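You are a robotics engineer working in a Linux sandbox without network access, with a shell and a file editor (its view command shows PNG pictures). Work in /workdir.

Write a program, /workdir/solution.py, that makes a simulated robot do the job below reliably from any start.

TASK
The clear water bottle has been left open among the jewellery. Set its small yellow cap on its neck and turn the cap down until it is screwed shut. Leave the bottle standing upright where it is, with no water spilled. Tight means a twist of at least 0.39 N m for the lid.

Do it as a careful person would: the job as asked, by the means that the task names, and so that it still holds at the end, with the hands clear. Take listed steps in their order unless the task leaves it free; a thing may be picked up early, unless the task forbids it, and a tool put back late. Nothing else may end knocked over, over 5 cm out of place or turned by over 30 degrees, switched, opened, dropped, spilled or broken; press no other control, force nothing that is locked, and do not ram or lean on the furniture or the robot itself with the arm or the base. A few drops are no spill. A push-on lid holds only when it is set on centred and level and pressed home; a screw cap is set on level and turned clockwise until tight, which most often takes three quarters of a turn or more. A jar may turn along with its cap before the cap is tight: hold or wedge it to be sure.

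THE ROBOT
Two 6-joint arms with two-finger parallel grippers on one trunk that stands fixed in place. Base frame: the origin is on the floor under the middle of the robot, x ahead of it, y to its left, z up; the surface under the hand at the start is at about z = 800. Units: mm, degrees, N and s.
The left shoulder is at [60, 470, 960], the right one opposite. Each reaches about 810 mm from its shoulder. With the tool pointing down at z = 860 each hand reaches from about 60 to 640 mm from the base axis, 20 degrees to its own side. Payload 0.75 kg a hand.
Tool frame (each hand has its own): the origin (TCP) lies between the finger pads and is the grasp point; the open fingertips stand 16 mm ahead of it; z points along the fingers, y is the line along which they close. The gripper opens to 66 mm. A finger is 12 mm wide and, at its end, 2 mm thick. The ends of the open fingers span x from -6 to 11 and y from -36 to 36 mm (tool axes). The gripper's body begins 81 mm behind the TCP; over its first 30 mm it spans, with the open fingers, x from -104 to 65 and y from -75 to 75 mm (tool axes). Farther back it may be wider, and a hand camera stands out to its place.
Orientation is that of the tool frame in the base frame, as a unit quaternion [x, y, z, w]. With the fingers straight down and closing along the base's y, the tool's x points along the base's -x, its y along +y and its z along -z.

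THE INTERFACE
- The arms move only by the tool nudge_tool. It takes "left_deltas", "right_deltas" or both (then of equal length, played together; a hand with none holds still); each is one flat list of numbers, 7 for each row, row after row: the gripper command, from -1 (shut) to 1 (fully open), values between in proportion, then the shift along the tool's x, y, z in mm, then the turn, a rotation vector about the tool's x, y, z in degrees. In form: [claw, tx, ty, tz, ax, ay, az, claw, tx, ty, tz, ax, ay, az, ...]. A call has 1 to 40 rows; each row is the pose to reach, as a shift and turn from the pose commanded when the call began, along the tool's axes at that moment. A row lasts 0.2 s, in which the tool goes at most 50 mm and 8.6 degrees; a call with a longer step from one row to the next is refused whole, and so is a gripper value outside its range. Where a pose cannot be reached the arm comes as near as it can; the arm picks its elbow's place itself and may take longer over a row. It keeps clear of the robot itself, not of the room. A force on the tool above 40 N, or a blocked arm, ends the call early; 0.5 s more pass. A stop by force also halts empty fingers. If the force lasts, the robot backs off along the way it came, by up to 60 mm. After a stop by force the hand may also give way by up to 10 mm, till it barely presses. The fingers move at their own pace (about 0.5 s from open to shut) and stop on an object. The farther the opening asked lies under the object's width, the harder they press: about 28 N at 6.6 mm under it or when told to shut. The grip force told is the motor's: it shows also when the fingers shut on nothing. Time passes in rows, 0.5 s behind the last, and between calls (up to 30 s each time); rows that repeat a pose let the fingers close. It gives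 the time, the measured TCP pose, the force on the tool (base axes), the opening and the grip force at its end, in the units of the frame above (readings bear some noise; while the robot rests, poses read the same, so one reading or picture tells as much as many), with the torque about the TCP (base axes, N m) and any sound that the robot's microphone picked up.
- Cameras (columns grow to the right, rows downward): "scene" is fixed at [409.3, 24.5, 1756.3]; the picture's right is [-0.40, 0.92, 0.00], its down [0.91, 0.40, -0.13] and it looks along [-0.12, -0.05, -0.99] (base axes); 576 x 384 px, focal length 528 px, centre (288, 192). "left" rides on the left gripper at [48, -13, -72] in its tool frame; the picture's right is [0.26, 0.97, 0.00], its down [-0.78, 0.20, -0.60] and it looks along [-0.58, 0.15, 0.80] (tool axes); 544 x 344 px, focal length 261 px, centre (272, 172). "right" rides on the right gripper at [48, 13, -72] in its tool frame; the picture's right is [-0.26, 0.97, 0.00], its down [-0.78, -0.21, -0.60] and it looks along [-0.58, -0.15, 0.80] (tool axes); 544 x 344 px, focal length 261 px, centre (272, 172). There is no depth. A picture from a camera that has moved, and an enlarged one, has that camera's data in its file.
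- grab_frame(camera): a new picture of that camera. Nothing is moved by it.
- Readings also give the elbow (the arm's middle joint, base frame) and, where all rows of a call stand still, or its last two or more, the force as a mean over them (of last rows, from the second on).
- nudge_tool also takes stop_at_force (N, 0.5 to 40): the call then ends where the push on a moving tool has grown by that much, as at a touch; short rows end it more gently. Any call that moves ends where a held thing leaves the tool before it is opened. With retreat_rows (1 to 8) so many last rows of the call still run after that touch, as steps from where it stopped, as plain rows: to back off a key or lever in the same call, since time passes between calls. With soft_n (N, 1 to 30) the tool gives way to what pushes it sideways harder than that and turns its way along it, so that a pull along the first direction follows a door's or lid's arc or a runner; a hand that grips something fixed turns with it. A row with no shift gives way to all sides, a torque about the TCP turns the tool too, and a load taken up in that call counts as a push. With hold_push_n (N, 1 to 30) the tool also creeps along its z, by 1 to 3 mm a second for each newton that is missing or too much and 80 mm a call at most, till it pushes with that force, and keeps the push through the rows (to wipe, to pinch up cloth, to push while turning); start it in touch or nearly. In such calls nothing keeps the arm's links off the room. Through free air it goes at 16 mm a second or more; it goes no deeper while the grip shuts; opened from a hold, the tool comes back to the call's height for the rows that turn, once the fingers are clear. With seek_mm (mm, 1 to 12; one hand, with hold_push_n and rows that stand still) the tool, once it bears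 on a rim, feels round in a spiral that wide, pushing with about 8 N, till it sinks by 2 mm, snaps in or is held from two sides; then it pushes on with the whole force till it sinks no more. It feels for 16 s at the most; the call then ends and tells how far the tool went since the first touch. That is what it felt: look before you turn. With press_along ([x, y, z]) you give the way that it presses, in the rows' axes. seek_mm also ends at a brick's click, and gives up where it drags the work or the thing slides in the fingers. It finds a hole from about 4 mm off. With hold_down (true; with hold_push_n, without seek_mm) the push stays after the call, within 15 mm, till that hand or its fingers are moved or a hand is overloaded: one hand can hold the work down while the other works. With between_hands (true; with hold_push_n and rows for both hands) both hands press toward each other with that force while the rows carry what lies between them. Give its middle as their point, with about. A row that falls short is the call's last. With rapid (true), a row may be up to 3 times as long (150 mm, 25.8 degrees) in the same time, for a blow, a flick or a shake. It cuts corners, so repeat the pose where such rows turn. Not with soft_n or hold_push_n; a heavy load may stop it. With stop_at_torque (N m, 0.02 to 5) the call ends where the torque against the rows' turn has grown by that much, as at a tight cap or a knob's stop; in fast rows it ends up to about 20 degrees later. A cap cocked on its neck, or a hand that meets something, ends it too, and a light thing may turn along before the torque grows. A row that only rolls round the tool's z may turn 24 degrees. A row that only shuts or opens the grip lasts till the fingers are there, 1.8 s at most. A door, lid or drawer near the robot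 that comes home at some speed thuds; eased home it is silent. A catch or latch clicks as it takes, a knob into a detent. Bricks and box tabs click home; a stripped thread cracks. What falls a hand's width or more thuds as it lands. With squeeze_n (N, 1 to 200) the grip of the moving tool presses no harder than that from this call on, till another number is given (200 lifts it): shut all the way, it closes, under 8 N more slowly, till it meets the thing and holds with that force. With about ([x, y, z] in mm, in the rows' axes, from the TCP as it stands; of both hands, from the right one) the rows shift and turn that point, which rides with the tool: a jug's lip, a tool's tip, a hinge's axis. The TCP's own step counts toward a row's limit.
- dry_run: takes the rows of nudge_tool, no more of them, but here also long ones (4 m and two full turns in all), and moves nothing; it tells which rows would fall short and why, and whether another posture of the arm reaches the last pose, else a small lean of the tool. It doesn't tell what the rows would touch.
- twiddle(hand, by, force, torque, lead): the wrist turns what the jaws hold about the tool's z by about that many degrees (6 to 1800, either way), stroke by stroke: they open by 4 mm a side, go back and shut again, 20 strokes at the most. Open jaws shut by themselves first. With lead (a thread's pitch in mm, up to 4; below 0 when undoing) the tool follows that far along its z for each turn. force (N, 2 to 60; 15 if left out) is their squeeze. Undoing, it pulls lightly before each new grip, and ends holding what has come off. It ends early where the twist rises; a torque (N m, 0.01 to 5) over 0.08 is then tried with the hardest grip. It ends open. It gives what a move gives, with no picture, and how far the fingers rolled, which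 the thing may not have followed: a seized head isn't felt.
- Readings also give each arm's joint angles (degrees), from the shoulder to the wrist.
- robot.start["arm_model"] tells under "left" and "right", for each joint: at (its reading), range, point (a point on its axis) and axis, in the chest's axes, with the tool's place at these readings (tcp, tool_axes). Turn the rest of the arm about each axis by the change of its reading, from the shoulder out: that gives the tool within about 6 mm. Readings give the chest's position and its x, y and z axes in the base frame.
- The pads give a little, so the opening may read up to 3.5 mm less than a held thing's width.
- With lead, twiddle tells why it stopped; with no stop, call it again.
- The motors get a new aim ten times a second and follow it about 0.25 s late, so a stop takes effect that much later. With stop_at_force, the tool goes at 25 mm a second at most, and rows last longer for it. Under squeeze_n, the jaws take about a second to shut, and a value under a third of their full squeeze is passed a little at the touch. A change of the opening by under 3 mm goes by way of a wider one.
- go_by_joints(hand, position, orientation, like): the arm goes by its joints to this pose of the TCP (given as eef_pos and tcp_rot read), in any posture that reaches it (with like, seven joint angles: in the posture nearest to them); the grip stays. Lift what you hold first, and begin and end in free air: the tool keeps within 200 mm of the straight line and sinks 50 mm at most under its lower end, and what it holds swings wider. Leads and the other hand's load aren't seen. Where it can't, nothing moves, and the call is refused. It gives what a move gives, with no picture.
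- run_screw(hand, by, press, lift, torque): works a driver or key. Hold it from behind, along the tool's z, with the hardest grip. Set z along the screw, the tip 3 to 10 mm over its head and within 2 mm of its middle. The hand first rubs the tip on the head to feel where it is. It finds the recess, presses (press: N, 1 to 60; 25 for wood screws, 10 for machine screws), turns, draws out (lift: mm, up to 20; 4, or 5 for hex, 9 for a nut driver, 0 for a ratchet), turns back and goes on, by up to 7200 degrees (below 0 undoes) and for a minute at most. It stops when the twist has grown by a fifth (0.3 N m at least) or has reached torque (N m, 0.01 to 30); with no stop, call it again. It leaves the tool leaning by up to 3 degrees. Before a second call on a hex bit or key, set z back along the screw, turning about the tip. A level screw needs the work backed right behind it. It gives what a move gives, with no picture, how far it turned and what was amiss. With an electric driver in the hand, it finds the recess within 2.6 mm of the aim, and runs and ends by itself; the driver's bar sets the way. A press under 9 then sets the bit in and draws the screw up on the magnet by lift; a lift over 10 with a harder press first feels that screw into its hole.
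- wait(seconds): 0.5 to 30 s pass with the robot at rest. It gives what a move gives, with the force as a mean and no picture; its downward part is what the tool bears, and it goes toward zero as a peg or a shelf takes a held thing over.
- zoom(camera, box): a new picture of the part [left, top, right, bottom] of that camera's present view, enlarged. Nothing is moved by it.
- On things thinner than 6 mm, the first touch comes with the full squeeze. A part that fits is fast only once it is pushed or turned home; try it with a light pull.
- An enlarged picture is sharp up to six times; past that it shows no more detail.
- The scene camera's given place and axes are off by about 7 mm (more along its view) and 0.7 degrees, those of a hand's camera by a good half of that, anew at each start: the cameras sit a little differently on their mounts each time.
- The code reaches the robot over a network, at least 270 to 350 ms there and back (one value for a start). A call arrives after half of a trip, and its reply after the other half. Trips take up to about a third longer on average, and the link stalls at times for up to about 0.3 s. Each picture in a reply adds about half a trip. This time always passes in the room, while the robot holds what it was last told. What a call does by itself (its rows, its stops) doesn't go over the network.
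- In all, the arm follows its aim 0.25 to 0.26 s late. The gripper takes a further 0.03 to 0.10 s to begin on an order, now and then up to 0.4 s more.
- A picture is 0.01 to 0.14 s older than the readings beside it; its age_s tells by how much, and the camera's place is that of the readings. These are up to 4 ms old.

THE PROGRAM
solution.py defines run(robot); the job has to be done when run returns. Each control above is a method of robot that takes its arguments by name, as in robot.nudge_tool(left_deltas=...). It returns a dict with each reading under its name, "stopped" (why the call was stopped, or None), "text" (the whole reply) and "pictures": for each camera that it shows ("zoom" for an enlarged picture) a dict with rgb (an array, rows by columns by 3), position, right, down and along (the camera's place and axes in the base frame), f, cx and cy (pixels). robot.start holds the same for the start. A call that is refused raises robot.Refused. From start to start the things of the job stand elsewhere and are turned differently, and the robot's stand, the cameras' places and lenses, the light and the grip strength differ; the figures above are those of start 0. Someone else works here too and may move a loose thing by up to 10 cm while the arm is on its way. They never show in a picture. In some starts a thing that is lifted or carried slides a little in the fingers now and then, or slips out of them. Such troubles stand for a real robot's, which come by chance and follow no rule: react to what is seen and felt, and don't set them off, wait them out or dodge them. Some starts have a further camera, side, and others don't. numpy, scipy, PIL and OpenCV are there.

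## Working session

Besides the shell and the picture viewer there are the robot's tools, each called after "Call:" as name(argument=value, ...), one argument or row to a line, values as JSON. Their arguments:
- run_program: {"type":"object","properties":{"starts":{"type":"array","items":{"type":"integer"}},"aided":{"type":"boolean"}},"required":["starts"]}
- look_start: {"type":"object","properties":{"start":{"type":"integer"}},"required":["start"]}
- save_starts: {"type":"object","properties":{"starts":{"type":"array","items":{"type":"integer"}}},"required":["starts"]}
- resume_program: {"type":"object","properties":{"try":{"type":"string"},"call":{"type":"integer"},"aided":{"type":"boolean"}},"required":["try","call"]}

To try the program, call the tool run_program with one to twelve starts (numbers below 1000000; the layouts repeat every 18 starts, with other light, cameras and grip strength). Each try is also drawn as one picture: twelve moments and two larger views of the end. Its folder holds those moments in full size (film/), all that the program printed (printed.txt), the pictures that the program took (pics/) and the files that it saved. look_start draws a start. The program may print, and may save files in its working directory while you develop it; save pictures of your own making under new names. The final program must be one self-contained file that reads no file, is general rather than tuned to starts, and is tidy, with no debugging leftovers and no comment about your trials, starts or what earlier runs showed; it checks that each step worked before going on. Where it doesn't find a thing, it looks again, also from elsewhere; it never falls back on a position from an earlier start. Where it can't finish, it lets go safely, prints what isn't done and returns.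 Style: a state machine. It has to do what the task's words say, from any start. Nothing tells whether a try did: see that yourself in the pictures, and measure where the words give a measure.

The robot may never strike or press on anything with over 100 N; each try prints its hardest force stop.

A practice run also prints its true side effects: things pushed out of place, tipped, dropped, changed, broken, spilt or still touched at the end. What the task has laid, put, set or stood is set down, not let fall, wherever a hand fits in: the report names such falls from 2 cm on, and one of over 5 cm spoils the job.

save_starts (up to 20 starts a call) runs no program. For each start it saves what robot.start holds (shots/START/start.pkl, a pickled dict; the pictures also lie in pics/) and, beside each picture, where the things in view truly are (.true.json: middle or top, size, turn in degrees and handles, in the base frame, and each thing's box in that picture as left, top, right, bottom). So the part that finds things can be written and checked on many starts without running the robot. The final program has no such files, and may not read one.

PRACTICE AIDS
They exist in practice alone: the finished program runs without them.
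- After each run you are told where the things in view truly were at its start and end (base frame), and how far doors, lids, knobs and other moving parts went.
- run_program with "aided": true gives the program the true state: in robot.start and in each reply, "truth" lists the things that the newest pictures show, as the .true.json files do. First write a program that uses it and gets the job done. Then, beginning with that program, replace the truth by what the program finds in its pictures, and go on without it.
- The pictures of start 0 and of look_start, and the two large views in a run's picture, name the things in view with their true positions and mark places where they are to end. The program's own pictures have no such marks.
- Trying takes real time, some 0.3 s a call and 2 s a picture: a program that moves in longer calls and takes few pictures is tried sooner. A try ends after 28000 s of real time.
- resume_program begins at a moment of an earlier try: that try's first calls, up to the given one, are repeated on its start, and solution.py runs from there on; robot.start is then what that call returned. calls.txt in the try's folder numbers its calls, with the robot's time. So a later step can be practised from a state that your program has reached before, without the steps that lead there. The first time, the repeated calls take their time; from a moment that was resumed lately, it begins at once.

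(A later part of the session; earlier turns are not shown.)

View /tmp/ov_scene0.png

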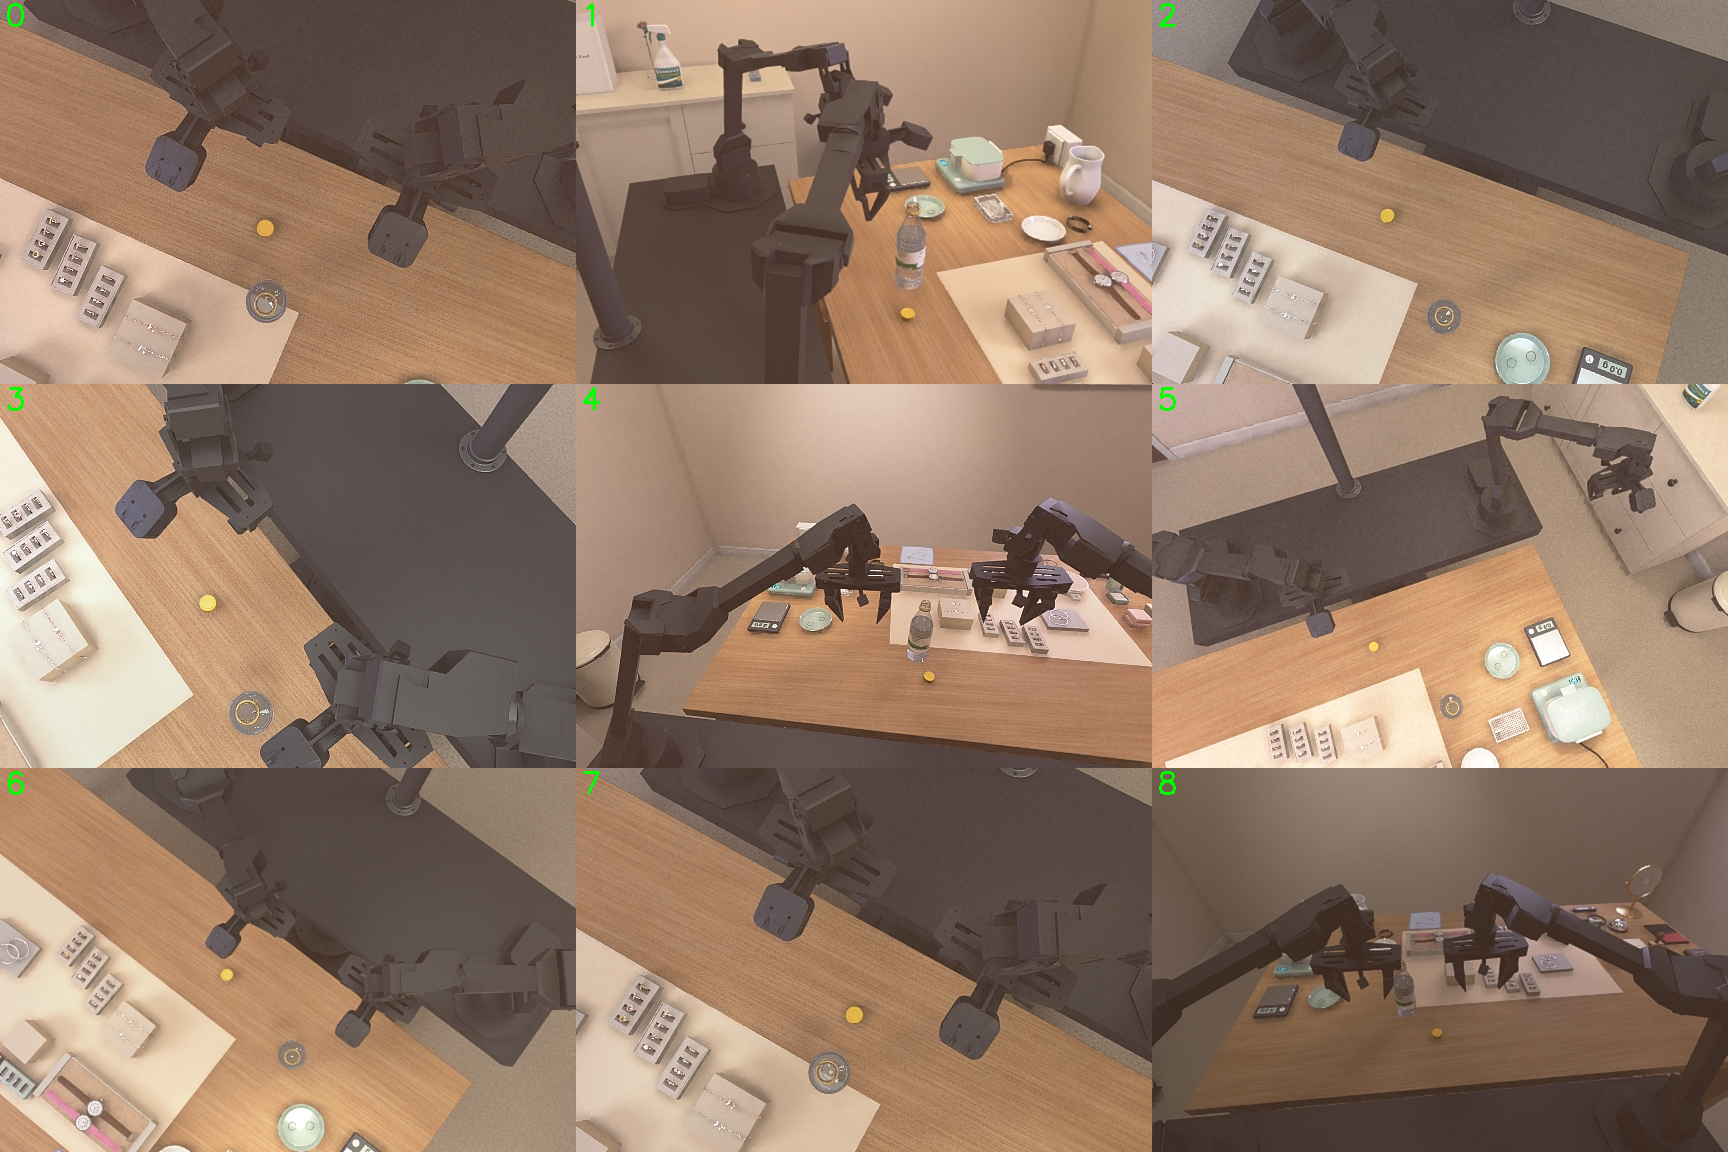

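View /tmp/ov_scene1.png

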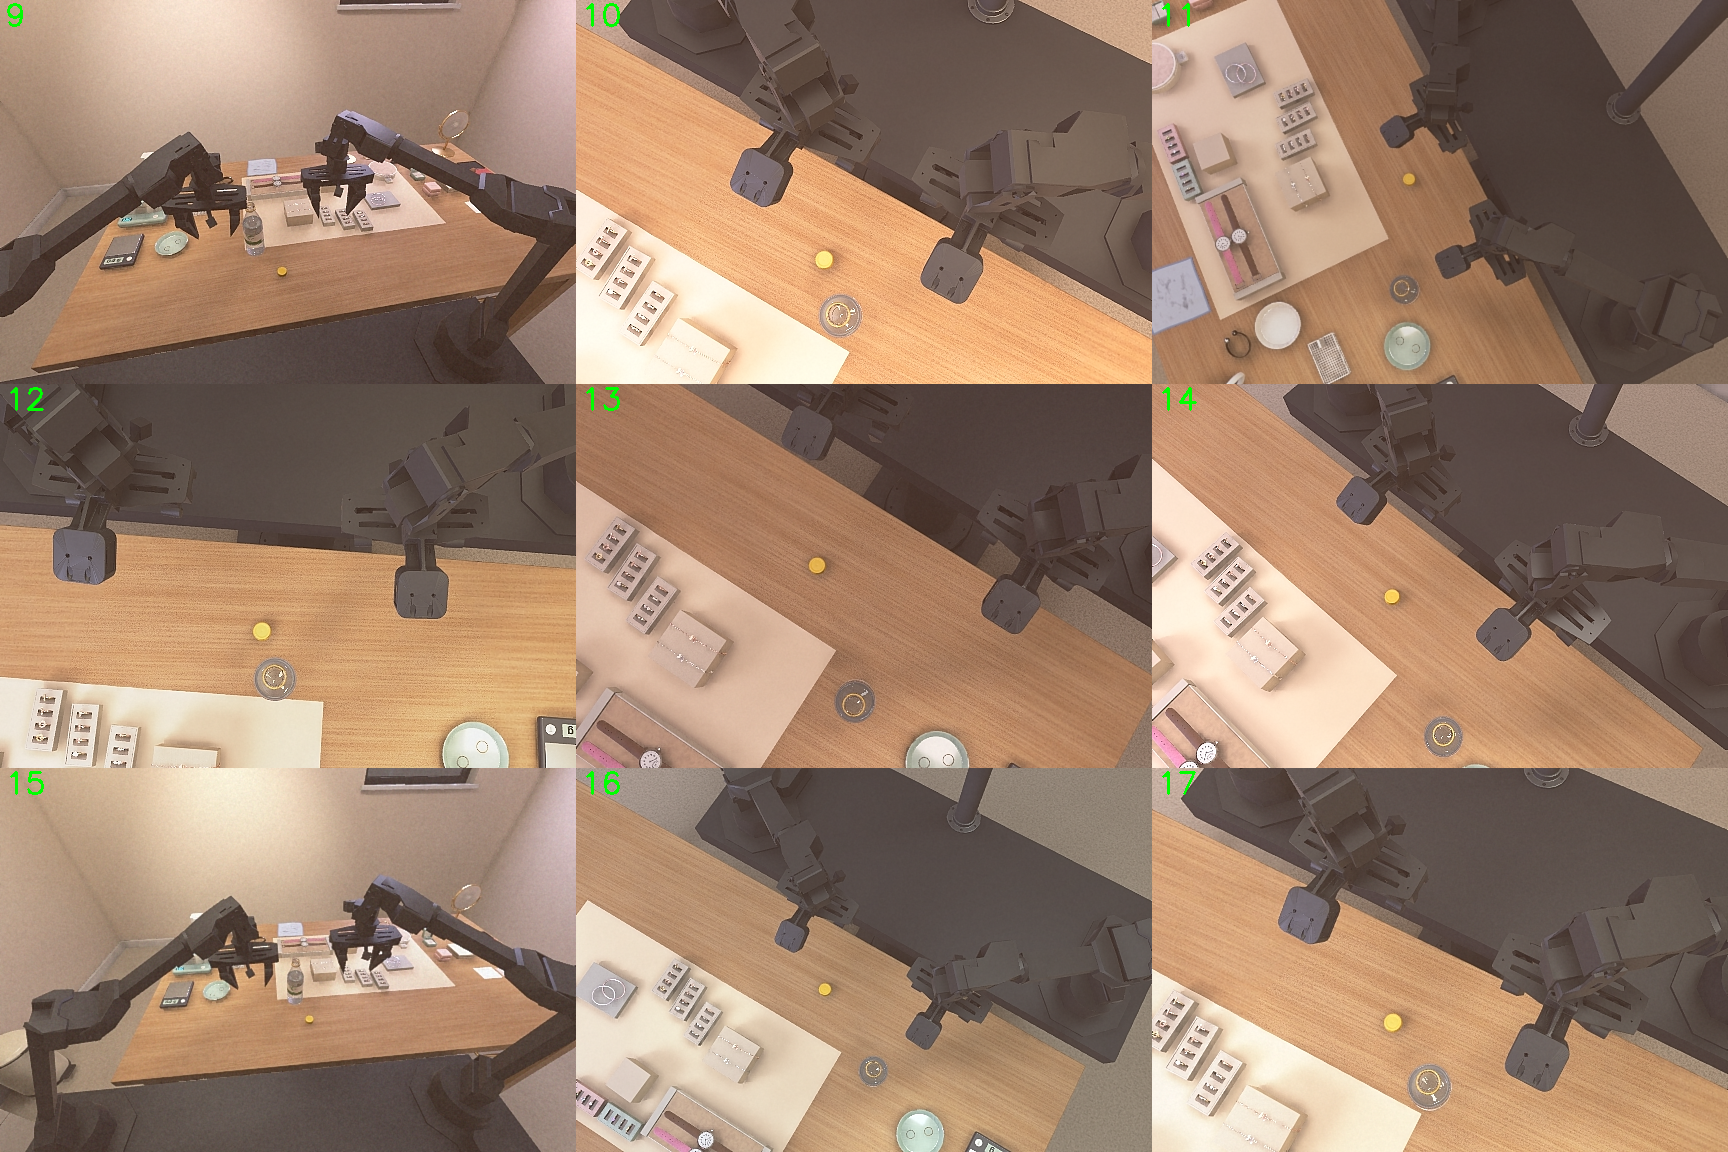

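View /tmp/ov_left0.png

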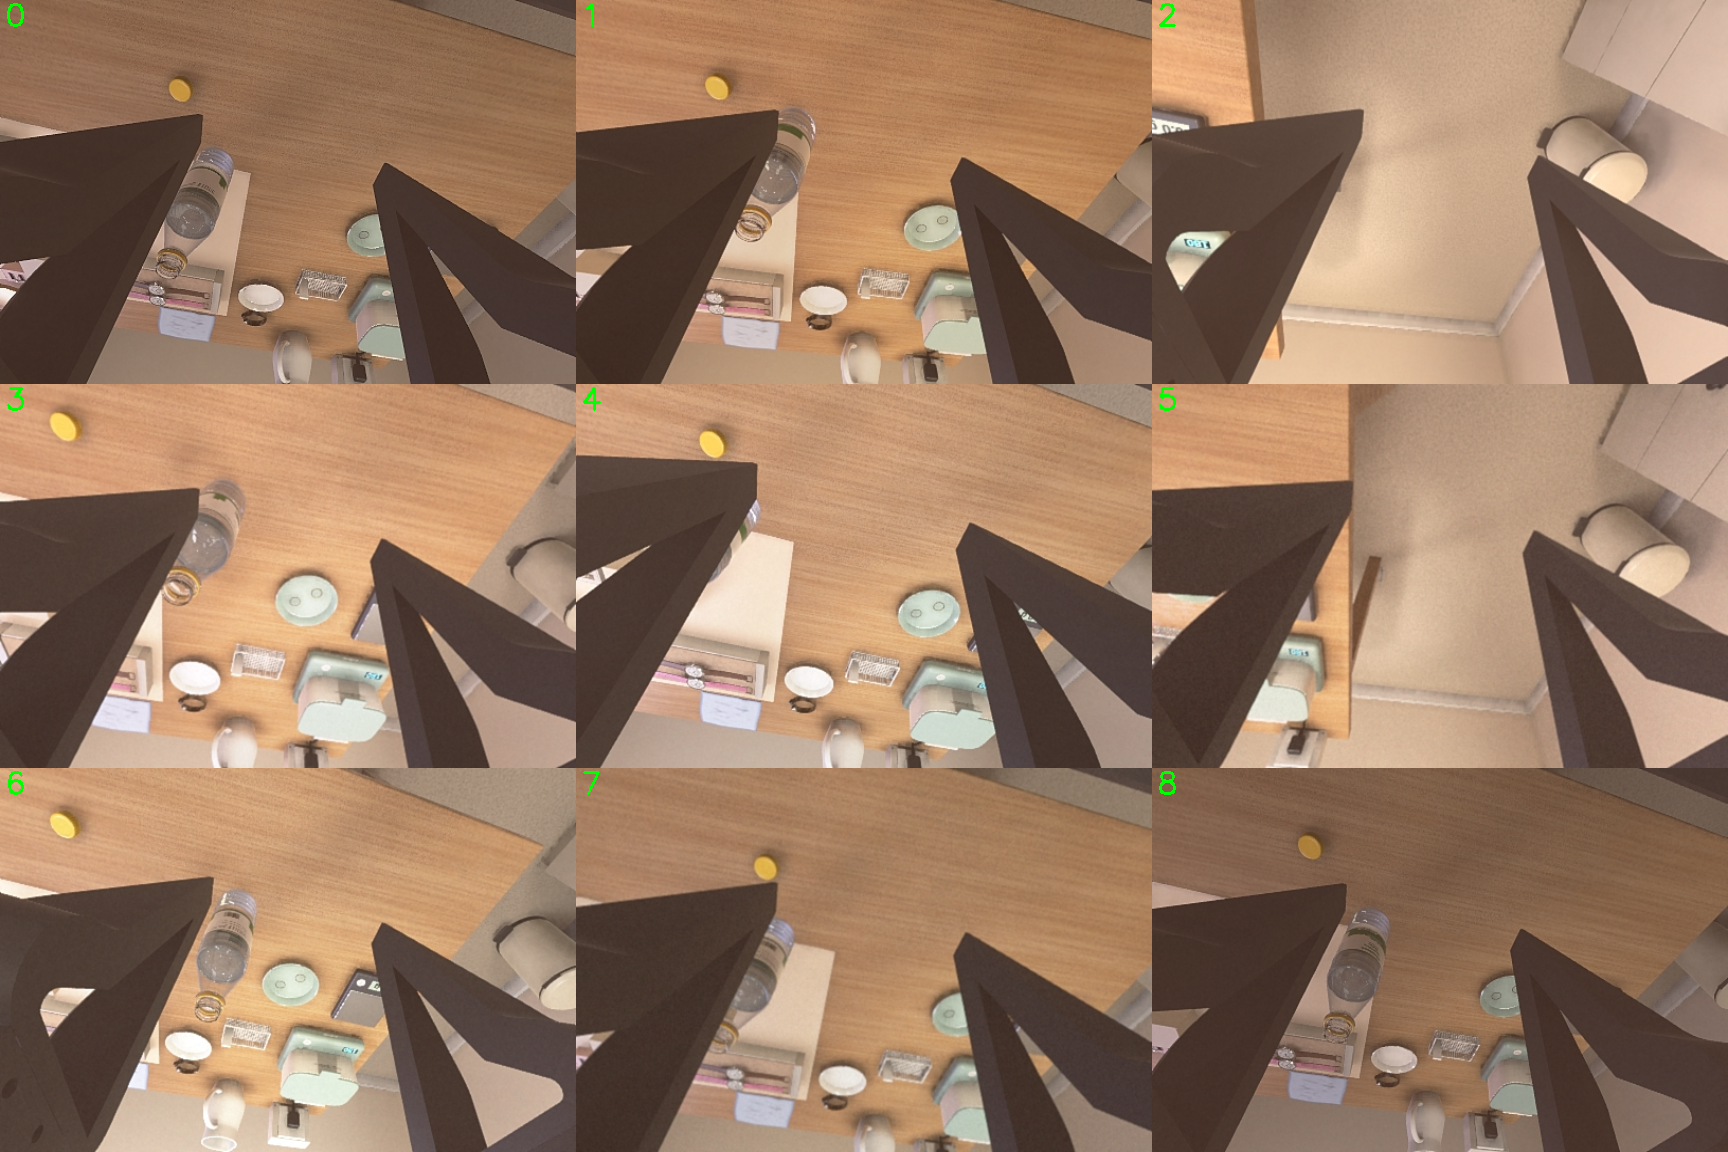

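View /tmp/ov_right0.png

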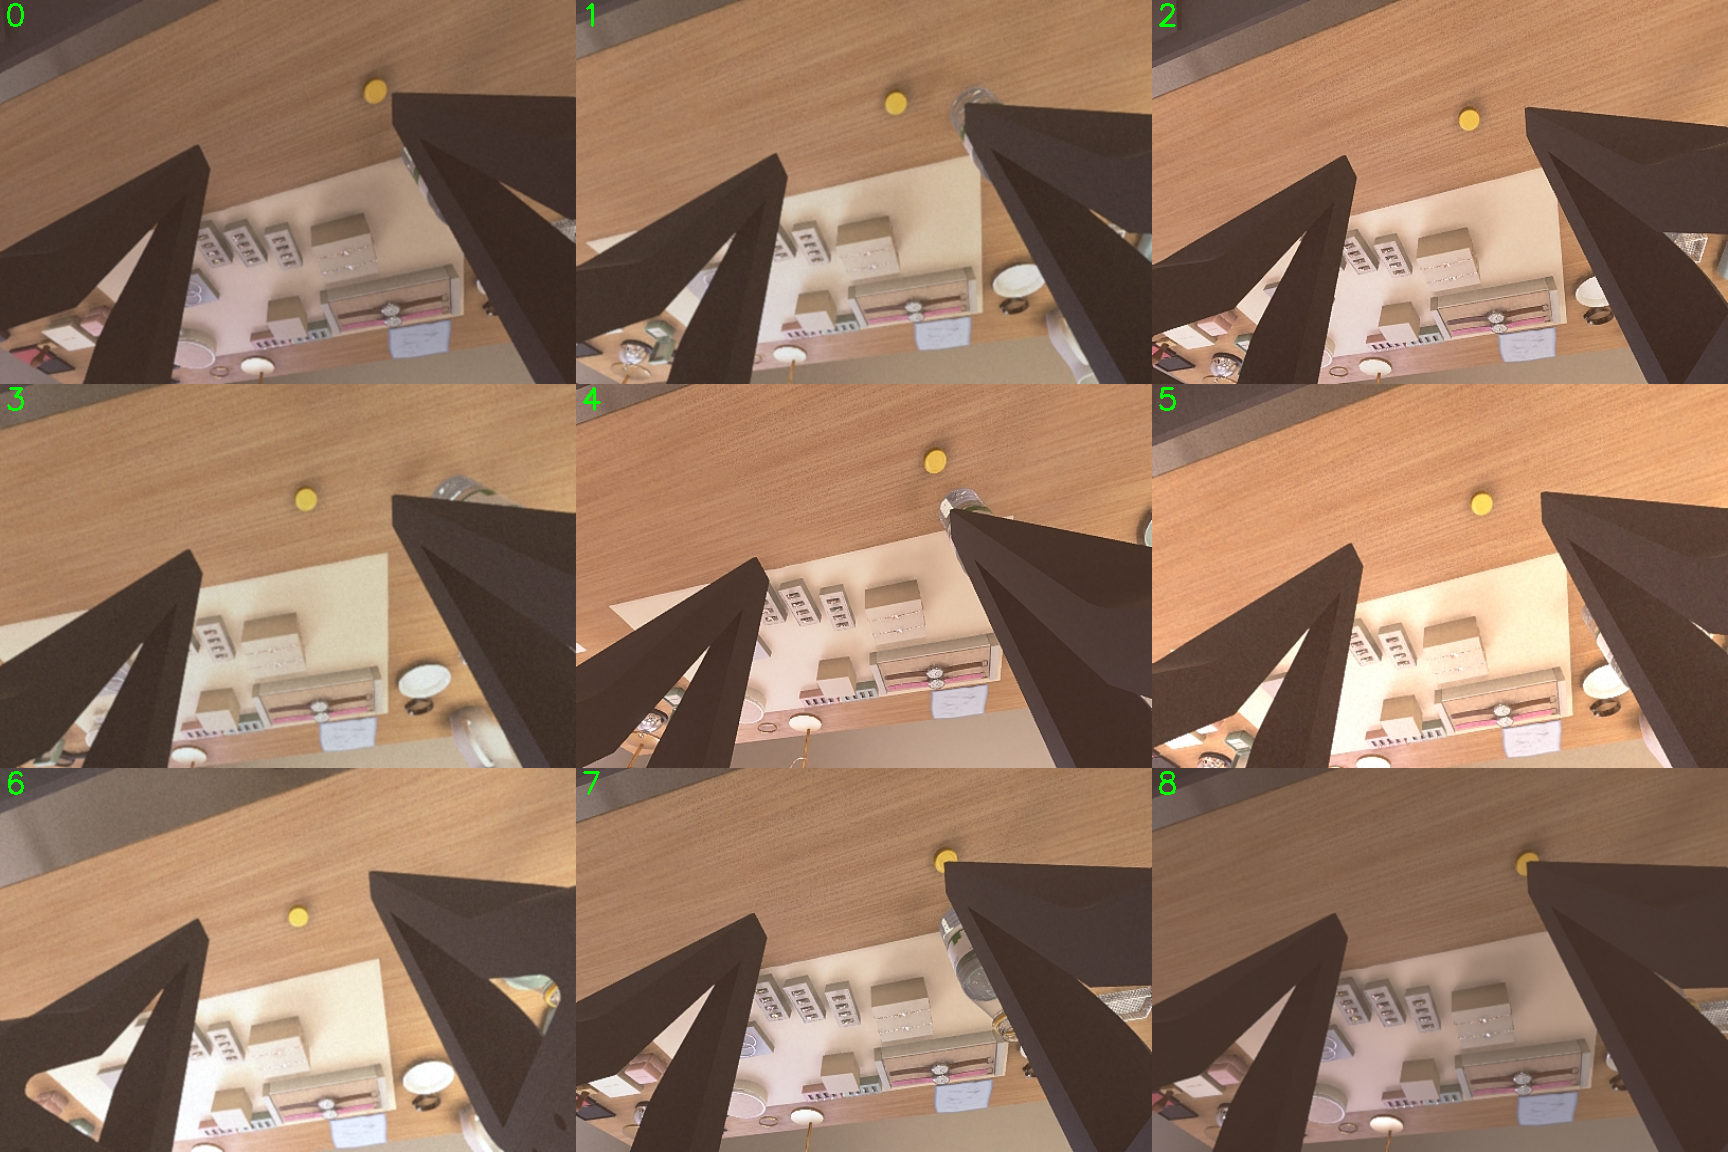

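View /tmp/ov_side0.png

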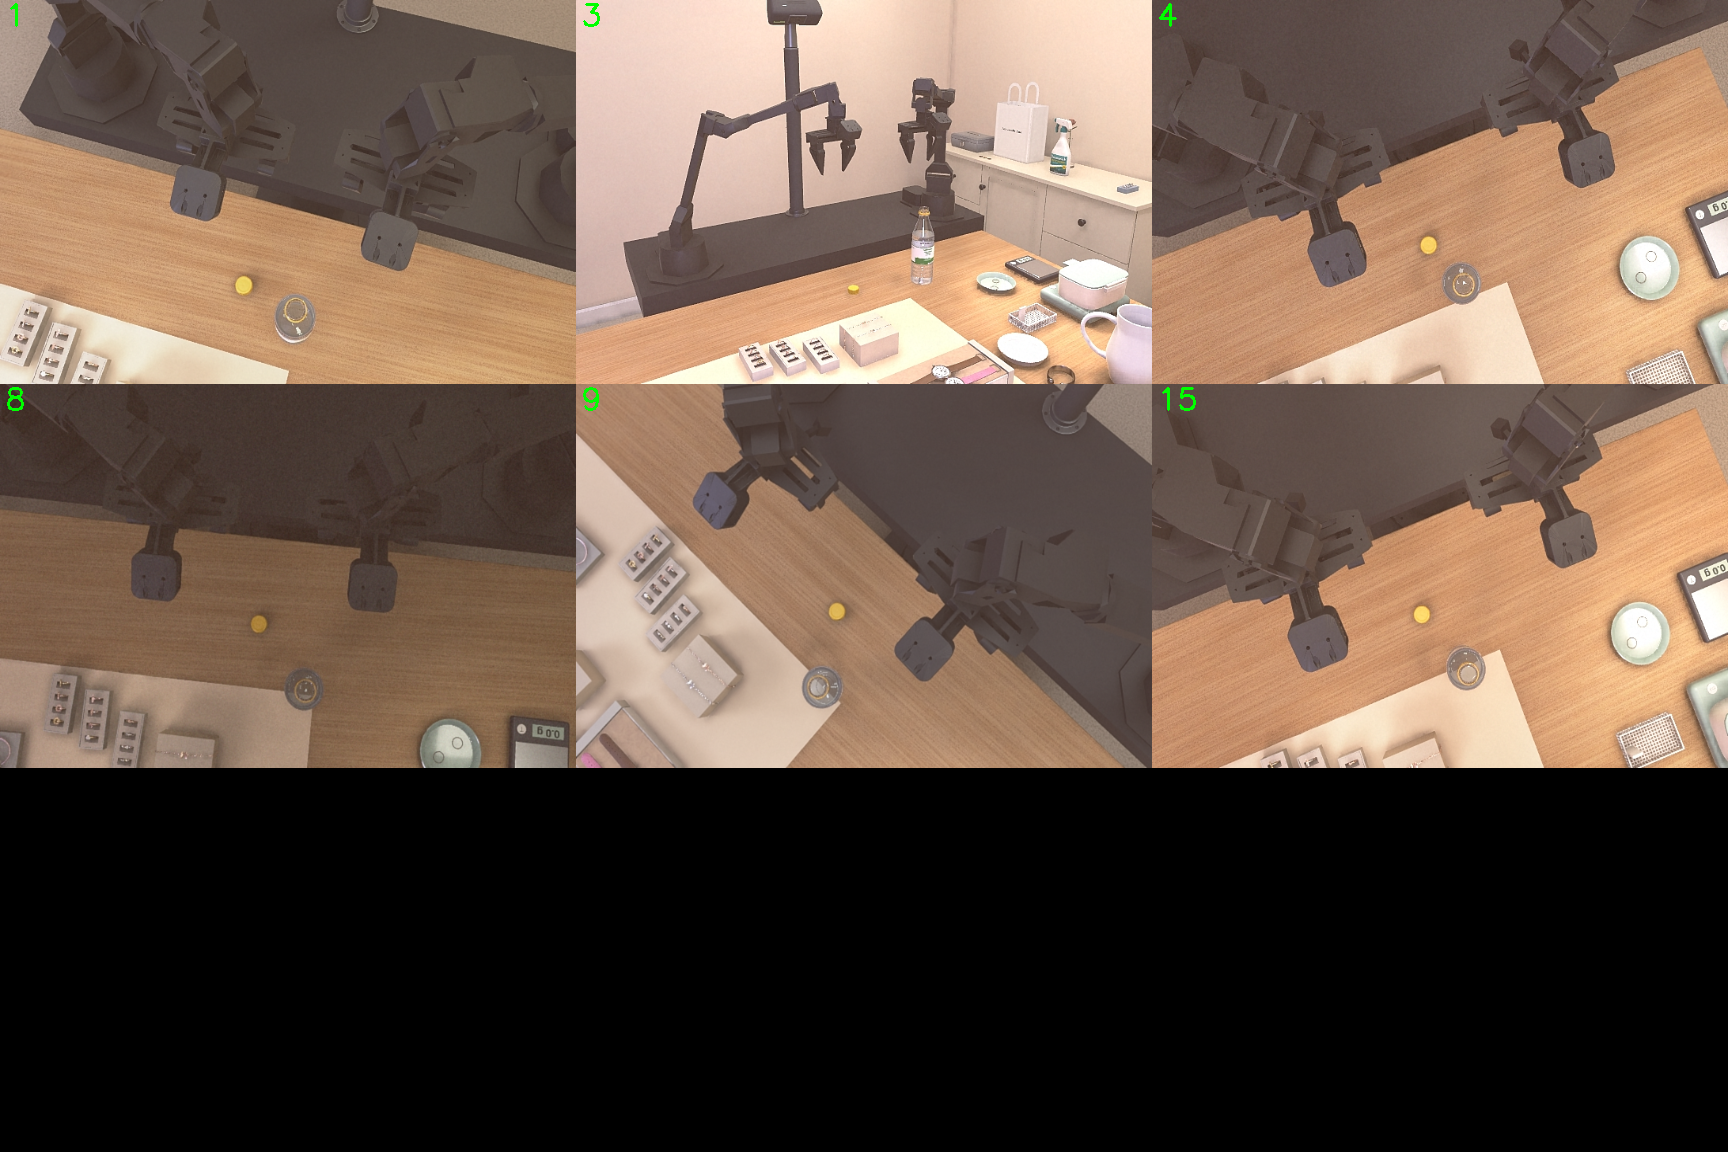

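```bash
cd /workdir; cat > solution.py <<'E'
import numpy as np, pickle
def proj(c,p):
    d=np.array(p,float)-c['position']
    z=d@c['along']
    return np.array([c['cx']+c['f']*(d@c['right'])/z,c['cy']+c['f']*(d@c['down'])/z]),z
def run(robot):
    s=robot.start
    print(s['truth'])
    T={t['name']:t for t in s['truth']}
    b=np.array(T['water bottle']['centre']);l=np.array(T['lid']['centre'])
    out=[]
    for cam in ('scene','side'):
        c=s['pictures'][cam]
        for p,r in ((b,125),(b+[0,0,85],45),(l,45)):
            u,z=proj(c,p);h=r*c['f']/z
            o=robot.zoom(camera=cam,box=[int(u[0]-h),int(u[1]-h),int(u[0]+h),int(u[1]+h)])
            print(o['text'],{k:(v if k!='rgb' else v.shape) for k,v in o['pictures']['zoom'].items()})
            out.append(o)
    o=robot.nudge_tool(left_deltas=[1,0,0,-10,0,0,0])
    print(o['text'],o.keys(),o['pictures'].keys())
    o=robot.dry_run(left_deltas=[1,0,0,-10,0,0,0,1,-900,0,-10,0,0,0])
    print(o)
    print([m for m in dir(robot) if not m.startswith('_')])
E
```

```text
(no output)
```

Call:
run_program(
  starts=[3],
  aided=true,
)

```text
start 3: the program crashed; ended at 0 s after 1 calls; force stops 0; side effects: none; picture: runs/002_start3/film.png
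truly, at the start (base frame, mm): water bottle middle [415.0, 125.0, 906.0], turned 82.0 degrees; lid middle [370.0, -80.0, 806.0], turned -90.0 degrees; green ring dish middle [550.0, 290.0, 809.0], turned -90.0 degrees; rose gold butterfly bracelet chain middle [596.0, -143.0, 844.0]; rose gold butterfly bracelet chain middle [599.0, -220.0, 844.0]
truly, at the end (base frame, mm): water bottle middle [415.0, 125.0, 906.0], turned 82.0 degrees; lid middle [370.0, -80.0, 806.0], turned -90.0 degrees; green ring dish middle [550.0, 290.0, 809.0], turned -90.0 degrees; rose gold butterfly bracelet chain middle [596.0, -143.0, 844.0]; rose gold butterfly bracelet chain middle [599.0, -220.0, 844.0]
[{'name': 'water bottle', 'centre': [415.0, 125.0, 906.0], 'size': [64.0, 64.0, 213.0], 'yaw': 82.0, 'tilt': 0, 'foot_top_z': [800.0, 1013.0]}, {'name': 'lid', 'centre': [370.0, -80.0, 806.0], 'size': [32.0, 32.0, 13.0], 'yaw': -90.0, 'tilt': 0, 'foot_top_z': [800.0, 813.0]}, {'name': 'green ring dish', 'centre': [550.0, 290.0, 809.0], 'size': [110.0, 107.0, 17.0], 'yaw': -90.0, 'tilt': 0, 'foot_top_z': [800.0, 817.0]}, {'name': 'rose gold butterfly bracelet chain', 'centre': [596.0, -143.0, 844.0], 'corners': [[599.0, -176.0, 853.0], [595.0, -130.0, 837.0], [595.0, -130.0, 831.0], [599.0, -176.0, 853.0]], 'top_z': 854.0}, {'name': 'rose gold butterfly bracelet chain', 'centre': [599.0, -220.0, 844.0], 'corners': [[599.0, -233.0, 841.0], [599.0, -188.0, 853.0], [599.0, -188.0, 853.0], [599.0, -233.0, 814.0]], 'top_z': 854.0}]
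Traceback (most recent call last):
  File "solution.py", line 16, in run
    o=robot.zoom(camera=cam,box=[int(u[0]-h),int(u[1]-h),int(u[0]+h),int(u[1]+h)])
Refused: 405 is not a number from 0 to 384
```

```bash
cd /workdir; sed -i 's/box=\[int(u\[0\]-h),int(u\[1\]-h),int(u\[0\]+h),int(u\[1\]+h)\]/box=[max(0,int(u[0]-h)),max(0,int(u[1]-h)),min(c["rgb"].shape[1],int(u[0]+h)),min(c["rgb"].shape[0],int(u[1]+h))]/' solution.py; sed -i "s/    print(s\['truth'\])//" solution.py
```

```text
(no output)
```

Call:
run_program(
  starts=[3],
  aided=true,
)

```text
start 3: the program ran to its end; ended at 4 s after 8 calls; force stops 0; side effects: none; picture: runs/003_start3/film.png
truly, at the start (base frame, mm): water bottle middle [415.0, 125.0, 906.0], turned 82.0 degrees; lid middle [370.0, -80.0, 806.0], turned -90.0 degrees; green ring dish middle [550.0, 290.0, 809.0], turned -90.0 degrees; rose gold butterfly bracelet chain middle [596.0, -143.0, 844.0]; rose gold butterfly bracelet chain middle [599.0, -220.0, 844.0]
truly, at the end (base frame, mm): water bottle middle [415.0, 125.0, 906.0], turned 82.0 degrees; lid middle [370.0, -80.0, 806.0], turned -90.0 degrees; green ring dish middle [550.0, 290.0, 809.0], turned -90.0 degrees; rose gold butterfly bracelet chain middle [596.0, -143.0, 844.0]; rose gold butterfly bracelet chain middle [599.0, -220.0, 844.0]
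: 0.07, 'rgb': (456, 728, 3)}
time: 3.7
left_eef_pos: [297.8, 192.7, 1128.9]
left_tcp_rot: [0.0, 1.0, 0.005, -0.002]
left_contact_force: [-9.0, 13.0, -12.7]
left_moment: [-0.28, -0.17, -0.02]
left_grip_width: 66.0
left_grip_force: 0.0
left_joint angles: [49.5, 3.2, 0.0, 72.9, -0.2, 104.6, 49.4]
left_elbow: [109.1, 411.9, 1255.9]
right_eef_pos: [275.6, -89.5, 1119.7]
right_tcp_rot: [0.0, 1.0, -0.006, -0.003]
right_contact_force: [-5.9, -10.2, -8.2]
right_moment: [0.26, -0.03, 0.05]
right_grip_width: 66.0
right_grip_force: 0.0
right_joint angles: [60.5, 19.4, 0.0, 51.8, -0.1, 109.5, 60.4]
right_elbow: [136.8, -333.9, 1223.1]
left joints allow a turn about the tool's z of: [220.0, -120.0]
chest position: [0.1, 0.2, 959.9]
chest axes: [[1.0, 0.0, 0.0], [0.0, 1.0, 0.0], [0.0, 0.0, 1.0]] dict_keys(['stopped', 'text', 'time', 'left_eef_pos', 'left_tcp_rot', 'left_contact_force', 'left_moment', 'left_grip_width', 'left_grip_force', 'left_joint angles', 'left_elbow', 'right_eef_pos', 'right_tcp_rot', 'right_contact_force', 'right_moment', 'right_grip_width', 'right_grip_force', 'right_joint angles', 'right_elbow', "left joints allow a turn about the tool's z of", 'chest position', 'chest axes', 'truth', 'pictures']) dict_keys([])
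{'stopped': None, 'text': 'left hand would fall short: row 2 (row 2: joint 5 at its end (1 is at the shoulder); short by 761.0 mm and 0.0 degrees; no clear posture reaches the last pose from here)', 'left hand would fall short': 'row 2 (row 2: joint 5 at its end (1 is at the shoulder); short by 761.0 mm and 0.0 degrees; no clear posture reaches the last pose from here)', 'truth': [{'name': 'water bottle', 'centre': [415.0, 125.0, 906.0], 'size': [64.0, 64.0, 213.0], 'yaw': 82.0, 'tilt': 0, 'foot_top_z': [800.0, 1013.0]}, {'name': 'lid', 'centre': [370.0, -80.0, 806.0], 'size': [32.0, 32.0, 13.0], 'yaw': -90.0, 'tilt': 0, 'foot_top_z': [800.0, 813.0]}, {'name': 'green ring dish', 'centre': [550.0, 290.0, 809.0], 'size': [110.0, 107.0, 17.0], 'yaw': -90.0, 'tilt': 0, 'foot_top_z': [800.0, 817.0]}, {'name': 'rose gold butterfly bracelet chain', 'centre': [596.0, -143.0, 844.0], 'corners': [[599.0, -176.0, 853.0], [595.0, -130.0, 837.0], [595.0, -130.0, 831.0], [599.0, -176.0, 853.0]], 'top_z': 854.0}, {'name': 'rose gold butterfly bracelet chain', 'centre': [599.0, -220.0, 844.0], 'corners': [[599.0, -233.0, 841.0], [599.0, -188.0, 853.0], [599.0, -188.0, 853.0], [599.0, -233.0, 814.0]], 'top_z': 854.0}], 'pictures': {}}
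['Refused', 'start']
```

```bash
cd /workdir; ls -R runs/003_start3 | head -50; cat runs/003_start3/calls.txt; head -c 2500 runs/003_start3/printed.txt; cat > mont.py <<'E'
import sys,cv2,numpy as np
def mont(files,out,cols=3,w=576,h=384):
    ims=[]
    for f in files:
        im=cv2.imread(f) if isinstance(f,str) else f
        s=min(w/im.shape[1],h/im.shape[0]);im=cv2.resize(im,None,fx=s,fy=s,interpolation=cv2.INTER_AREA)
        c=np.zeros((h,w,3),np.uint8);c[:im.shape[0],:im.shape[1]]=im[:h,:w]
        if isinstance(f,str): cv2.putText(c,f.replace('runs/','').replace('/pics','')[-34:],(3,14),0,.45,(0,255,0),1)
        ims.append(c)
    while len(ims)%cols: ims.append(ims[0]*0)
    cv2.imwrite(out,np.vstack([np.hstack(ims[i:i+cols]) for i in range(0,len(ims),cols)]))
if __name__=='__main__':
    mont(sys.argv[5:],sys.argv[1],int(sys.argv[2]),int(sys.argv[3]),int(sys.argv[4]))
E
python mont.py /tmp/m.png 3 560 460 runs/003_start3/pics/*zoom*.png
```

```text
runs/003_start3:
calls.txt
film
film.png
pics
printed.txt
solution.py

runs/003_start3/film:
00_0s.png
01_0s.png
02_0s.png
03_0s.png
04_0s.png
05_0s.png
06_4s.png
07_4s.png
08_4s.png
09_4s.png
10_4s.png
11_4s.png

runs/003_start3/pics:
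000_left.json
000_left.png
000_right.json
000_right.png
000_scene.json
000_scene.png
000_side.json
000_side.png
001_zoom.json
001_zoom.png
002_zoom.json
002_zoom.png
003_zoom.json
003_zoom.png
004_zoom.json
004_zoom.png
005_zoom.json
005_zoom.png
006_zoom.json
006_zoom.png
1 0.2 s zoom
2 0.7 s zoom
3 1.2 s zoom
4 1.7 s zoom
5 2.1 s zoom
6 2.6 s zoom
7 3.7 s nudge_tool
8 4.1 s dry_run
2.72 times; it has an f, cx and cy of its own {'position': array([ 376.6,  158.3, 1743.4]), 'right': array([-0.795 ,  0.6066,  0.    ]), 'down': array([ 0.5877,  0.7703, -0.2474]), 'along': array([-0.1501, -0.1967, -0.9689]), 'f': 1436.6, 'cx': 379.2, 'cy': -138.9, 'age_s': 0.053, 'rgb': (384, 576, 3)}
5.91 times; it has an f, cx and cy of its own {'position': array([ 376.6,  158.3, 1743.4]), 'right': array([-0.795 ,  0.6066,  0.    ]), 'down': array([ 0.5877,  0.7703, -0.2474]), 'along': array([-0.1501, -0.1967, -0.9689]), 'f': 3116.4, 'cx': 509.5, 'cy': -584.9, 'age_s': 0.105, 'rgb': (384, 576, 3)}
7.68 times; it has an f, cx and cy of its own {'position': array([ 376.6,  158.3, 1743.4]), 'right': array([-0.795 ,  0.6066,  0.    ]), 'down': array([ 0.5877,  0.7703, -0.2474]), 'along': array([-0.1501, -0.1967, -0.9689]), 'f': 4051.3, 'cx': 883.2, 'cy': 7.7, 'age_s': 0.096, 'rgb': (384, 576, 3)}
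4.18 times; it has an f, cx and cy of its own {'position': array([1466.1, -703.7, 1455.6]), 'right': array([0.5139, 0.8579, 0.    ]), 'down': array([ 0.2448, -0.1466, -0.9584]), 'along': array([-0.8222,  0.4925, -0.2853]), 'f': 2620.6, 'cx': 52.3, 'cy': -41.8, 'age_s': 0.097, 'rgb': (456, 728, 3)}
11.40 times; it has an f, cx and cy of its own {'position': array([1466.1, -703.7, 1455.6]), 'right': array([0.5139, 0.8579, 0.    ]), 'down': array([ 0.2448, -0.1466, -0.9584]), 'along': array([-0.8222,  0.4925, -0.2853]), 'f': 7141.2, 'cx': -502.4, 'cy': -102.6, 'age_s': 0.098, 'rgb': (456, 728, 3)}
11.12 times; it has an f, cx and cy of its own {'position': array([1466.1, -703.7, 1455.6]), 'right': array([0.5139, 0.8579, 0.    ]), 'down': array([ 0.2448, -0.1466, -0.9584]), 'along': array([-0.8222,  0.4925, -0.2853]), 'f': 6967.1, 'cx': 508.6, 'cy': -1078.8, 'age_s': 0.07, 'rgb': (456, 728, 3)}
time: 3.7
left_eef_pos: [297.8, 192.7, 1128.9]
left_tcp_rot: [0.0, 1.0, 0.005, -0.002]
left_contact_force: [-9.0, 13.0, -12.7]
left_moment: [-0.28, -0.17, -0.02]
left_grip_width: 66.0
left_grip_force: 0.0
left_joint angles: [49.5, 3.2, 0.0, 72.9, -0.2, 104.6, 49.4]
left_elbow: [109.1, 411.9, 1255.9]
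right_eef_pos: [275.6, -89.5, 1119.7]
right_tcp_rot: [0.0, 1.0, -0.006, -0.003]
right_contact_force: [-5.9, -10.2, -8.2]
right_moment: [0.26, -0.03, 0.05]
right_grip_width: 66.0
right_grip_force: 0.0
right_joint angles: [60.5, 19.4, 0.0, 51.8, -0.1, 109.5, 60.4]
right_elbow: [136.8, -333.9, 1223.1]
left joints allow a turn about the tool's z of: [220.0, -120.0]
chest position: [0.1, 
```

View /tmp/m.png

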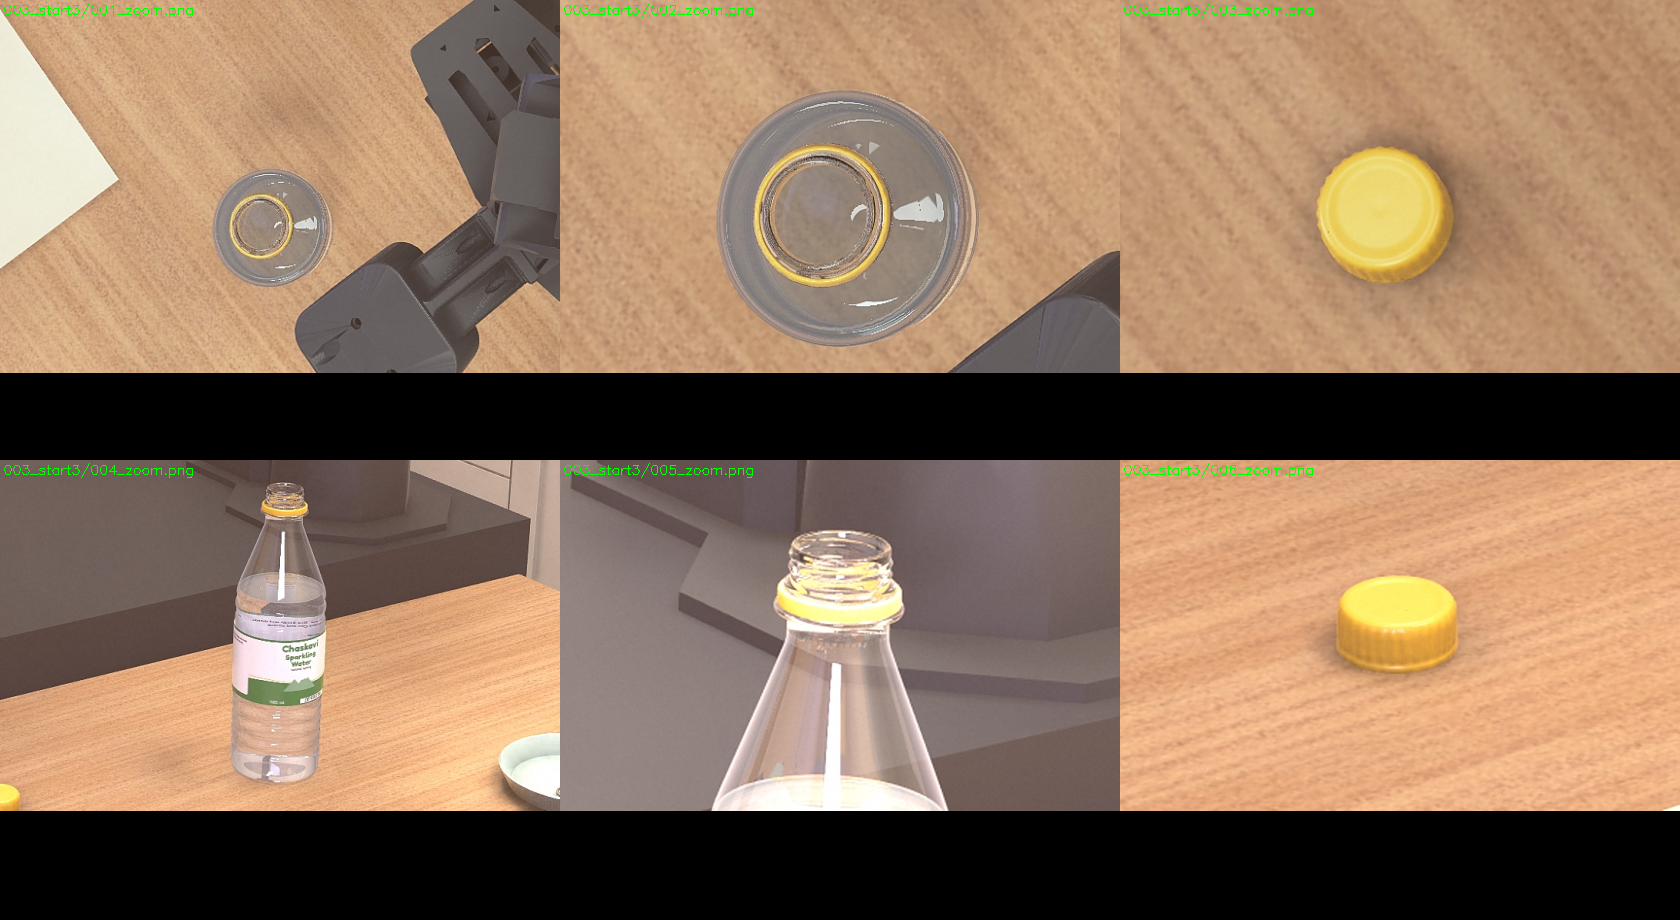

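```bash
cd /workdir; cat > kin.py <<'E'
import numpy as np
from scipy.spatial.transform import Rotation as Rot
UP = np.array([0., 0., 1.])

def unit(v):
    return np.asarray(v, float) / np.linalg.norm(v)

def turn(axis, degrees):
    return Rot.from_rotvec(unit(axis) * np.radians(degrees)).as_matrix()

def rotvec(matrix):
    return Rot.from_matrix(matrix).as_rotvec(degrees=True)

def from_rotvec(v):
    return Rot.from_rotvec(v, degrees=True).as_matrix()

def attitude(heading, lean):
    return turn(UP, heading) @ turn([0, 1, 0], 180 - lean)

class Model:
    def __init__(s,start,name):
        m=start['arm_model'][name]
        C=np.array(start['chest axes']).T;o=np.array(start['chest position'])
        s.at=np.array(m['at']);s.rng=np.array(m['range']);s.pt=np.array(m['point'])@C.T+o;s.ax=np.array(m['axis'])@C.T
        s.tcp=C@m['tcp']+o;s.R=C@np.array(m['tool_axes']).T
        s.live=[i for i in range(7) if np.linalg.norm(s.ax[i])>.5]
    def fk(s,q):
        R=np.eye(3);t=np.zeros(3);pts=[];axs=[]
        for i in s.live:
            p=R@s.pt[i]+t;a=R@unit(s.ax[i]);pts.append(p);axs.append(a)
            T=turn(a,q[i]-s.at[i]);R=T@R;t=T@(t-p)+p
        return R@s.tcp+t,R@s.R,np.array(pts),np.array(axs)
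    def ik(s,P,R,q):
        q=np.array(q,float)
        for it in range(100):
            p,r,pts,axs=s.fk(q)
            e=np.r_[P-p,200*np.radians(rotvec(R@r.T))]
            if np.linalg.norm(e)<.1:break
            J=np.c_[np.cross(axs,p-pts),200*axs].T
            d=np.degrees(np.linalg.solve(J.T@J+100*np.eye(6),J.T@e));d*=min(1,15/abs(d).max())
            q[s.live]+=d;q=np.clip(q,s.rng[:,0],s.rng[:,1])
        return q,np.linalg.norm(e)
E
cat > t1.py <<'E'
from kin import *
import pickle,json
np.set_printoptions(precision=1,suppress=True,linewidth=150)
for s in range(18):
    d=pickle.load(open(f'shots/{s}/start.pkl','rb'))
    t={x['name']:x for x in json.load(open(f'shots/{s}/pics/000_scene.true.json'))['things']}
    b=np.array(t['water bottle']['centre'])
    out=[]
    for n in('left','right'):
        m=Model(d,n);v=b-m.pt[1];h=np.degrees(np.arctan2(v[1],v[0]))
        e0=m.ik(np.r_[b[:2],1020],attitude(h,0),m.at)[1]
        ok=[a for a in range(-90,91,10) if m.ik(np.r_[b[:2],1016],attitude(h+a,45),m.at)[1]<1]
        q,e=m.ik(np.r_[b[:2],955],attitude(h,90),m.at)
        out.append(f"{n} D={np.hypot(*v[:2]):.0f} h={h:.0f} vert_err={e0:.0f} sweep45={(min(ok),max(ok)) if ok else None} hold_err={e:.0f} el={q[3]:.0f}")
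    print(s,*out,sep=' | ')
print(np.linalg.norm(m.pt[3]-m.pt[1]),np.linalg.norm(m.pt[5]-m.pt[3]),np.linalg.norm(m.tcp-m.pt[5]), m.R.T@(m.tcp-m.pt[5]))
E
python t1.py
```

```text
0 | left D=610 h=-47 vert_err=49 sweep45=(-60, 60) hold_err=19 el=106 | right D=648 h=50 vert_err=77 sweep45=(-50, 50) hold_err=17 el=96
1 | left D=566 h=-52 vert_err=15 sweep45=(-80, 80) hold_err=21 el=117 | right D=606 h=55 vert_err=46 sweep45=(-70, 70) hold_err=19 el=107
2 | left D=622 h=-41 vert_err=57 sweep45=(-60, 60) hold_err=0 el=103 | right D=707 h=49 vert_err=118 sweep45=(-10, 10) hold_err=14 el=78
3 | left D=495 h=-44 vert_err=0 sweep45=(-90, 90) hold_err=24 el=133 | right D=693 h=59 vert_err=109 sweep45=(-20, 20) hold_err=15 el=82
4 | left D=690 h=-56 vert_err=108 sweep45=(-30, 30) hold_err=15 el=83 | right D=537 h=44 vert_err=0 sweep45=(-90, 90) hold_err=22 el=124
5 | left D=675 h=-34 vert_err=98 sweep45=(-30, 30) hold_err=0 el=88 | right D=790 h=45 vert_err=185 sweep45=None hold_err=5 el=37
6 | left D=515 h=-37 vert_err=0 sweep45=(-90, 90) hold_err=23 el=129 | right D=756 h=57 vert_err=159 sweep45=None hold_err=10 el=58
7 | left D=636 h=-50 vert_err=68 sweep45=(-50, 50) hold_err=18 el=99 | right D=615 h=48 vert_err=53 sweep45=(-60, 60) hold_err=19 el=105
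8 | left D=578 h=-45 vert_err=23 sweep45=(-80, 80) hold_err=21 el=114 | right D=671 h=52 vert_err=95 sweep45=(-40, 40) hold_err=16 el=89
9 | left D=631 h=-49 vert_err=60 sweep45=(-60, 60) hold_err=18 el=100 | right D=627 h=48 vert_err=62 sweep45=(-60, 60) hold_err=18 el=102
10 | left D=567 h=-48 vert_err=17 sweep45=(-80, 80) hold_err=21 el=117 | right D=640 h=54 vert_err=71 sweep45=(-50, 50) hold_err=18 el=98
11 | left D=526 h=-34 vert_err=0 sweep45=(-90, 90) hold_err=22 el=126 | right D=776 h=56 vert_err=175 sweep45=None hold_err=7 el=47
12 | left D=652 h=-53 vert_err=79 sweep45=(-50, 50) hold_err=17 el=95 | right D=577 h=47 vert_err=23 sweep45=(-80, 80) hold_err=20 el=114
13 | left D=633 h=-35 vert_err=66 sweep45=(-50, 50) hold_err=18 el=100 | right D=780 h=48 vert_err=178 sweep45=None hold_err=7 el=44
14 | left D=537 h=-33 vert_err=0 sweep45=(-90, 90) hold_err=22 el=124 | right D=793 h=55 vert_err=177 sweep45=None hold_err=5 el=34
15 | left D=696 h=-53 vert_err=112 sweep45=(-20, 20) hold_err=14 el=81 | right D=566 h=43 vert_err=15 sweep45=(-80, 80) hold_err=21 el=117
16 | left D=548 h=-39 vert_err=0 sweep45=(-90, 90) hold_err=22 el=121 | right D=733 h=54 vert_err=142 sweep45=None hold_err=12 el=68
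17 | left D=545 h=-45 vert_err=0 sweep45=(-90, 90) hold_err=22 el=122 | right D=672 h=55 vert_err=96 sweep45=(-40, 40) hold_err=16 el=89
305.8865966334583 299.9536797573918 199.71304414083704 [  0.    0.1 199.7]
```

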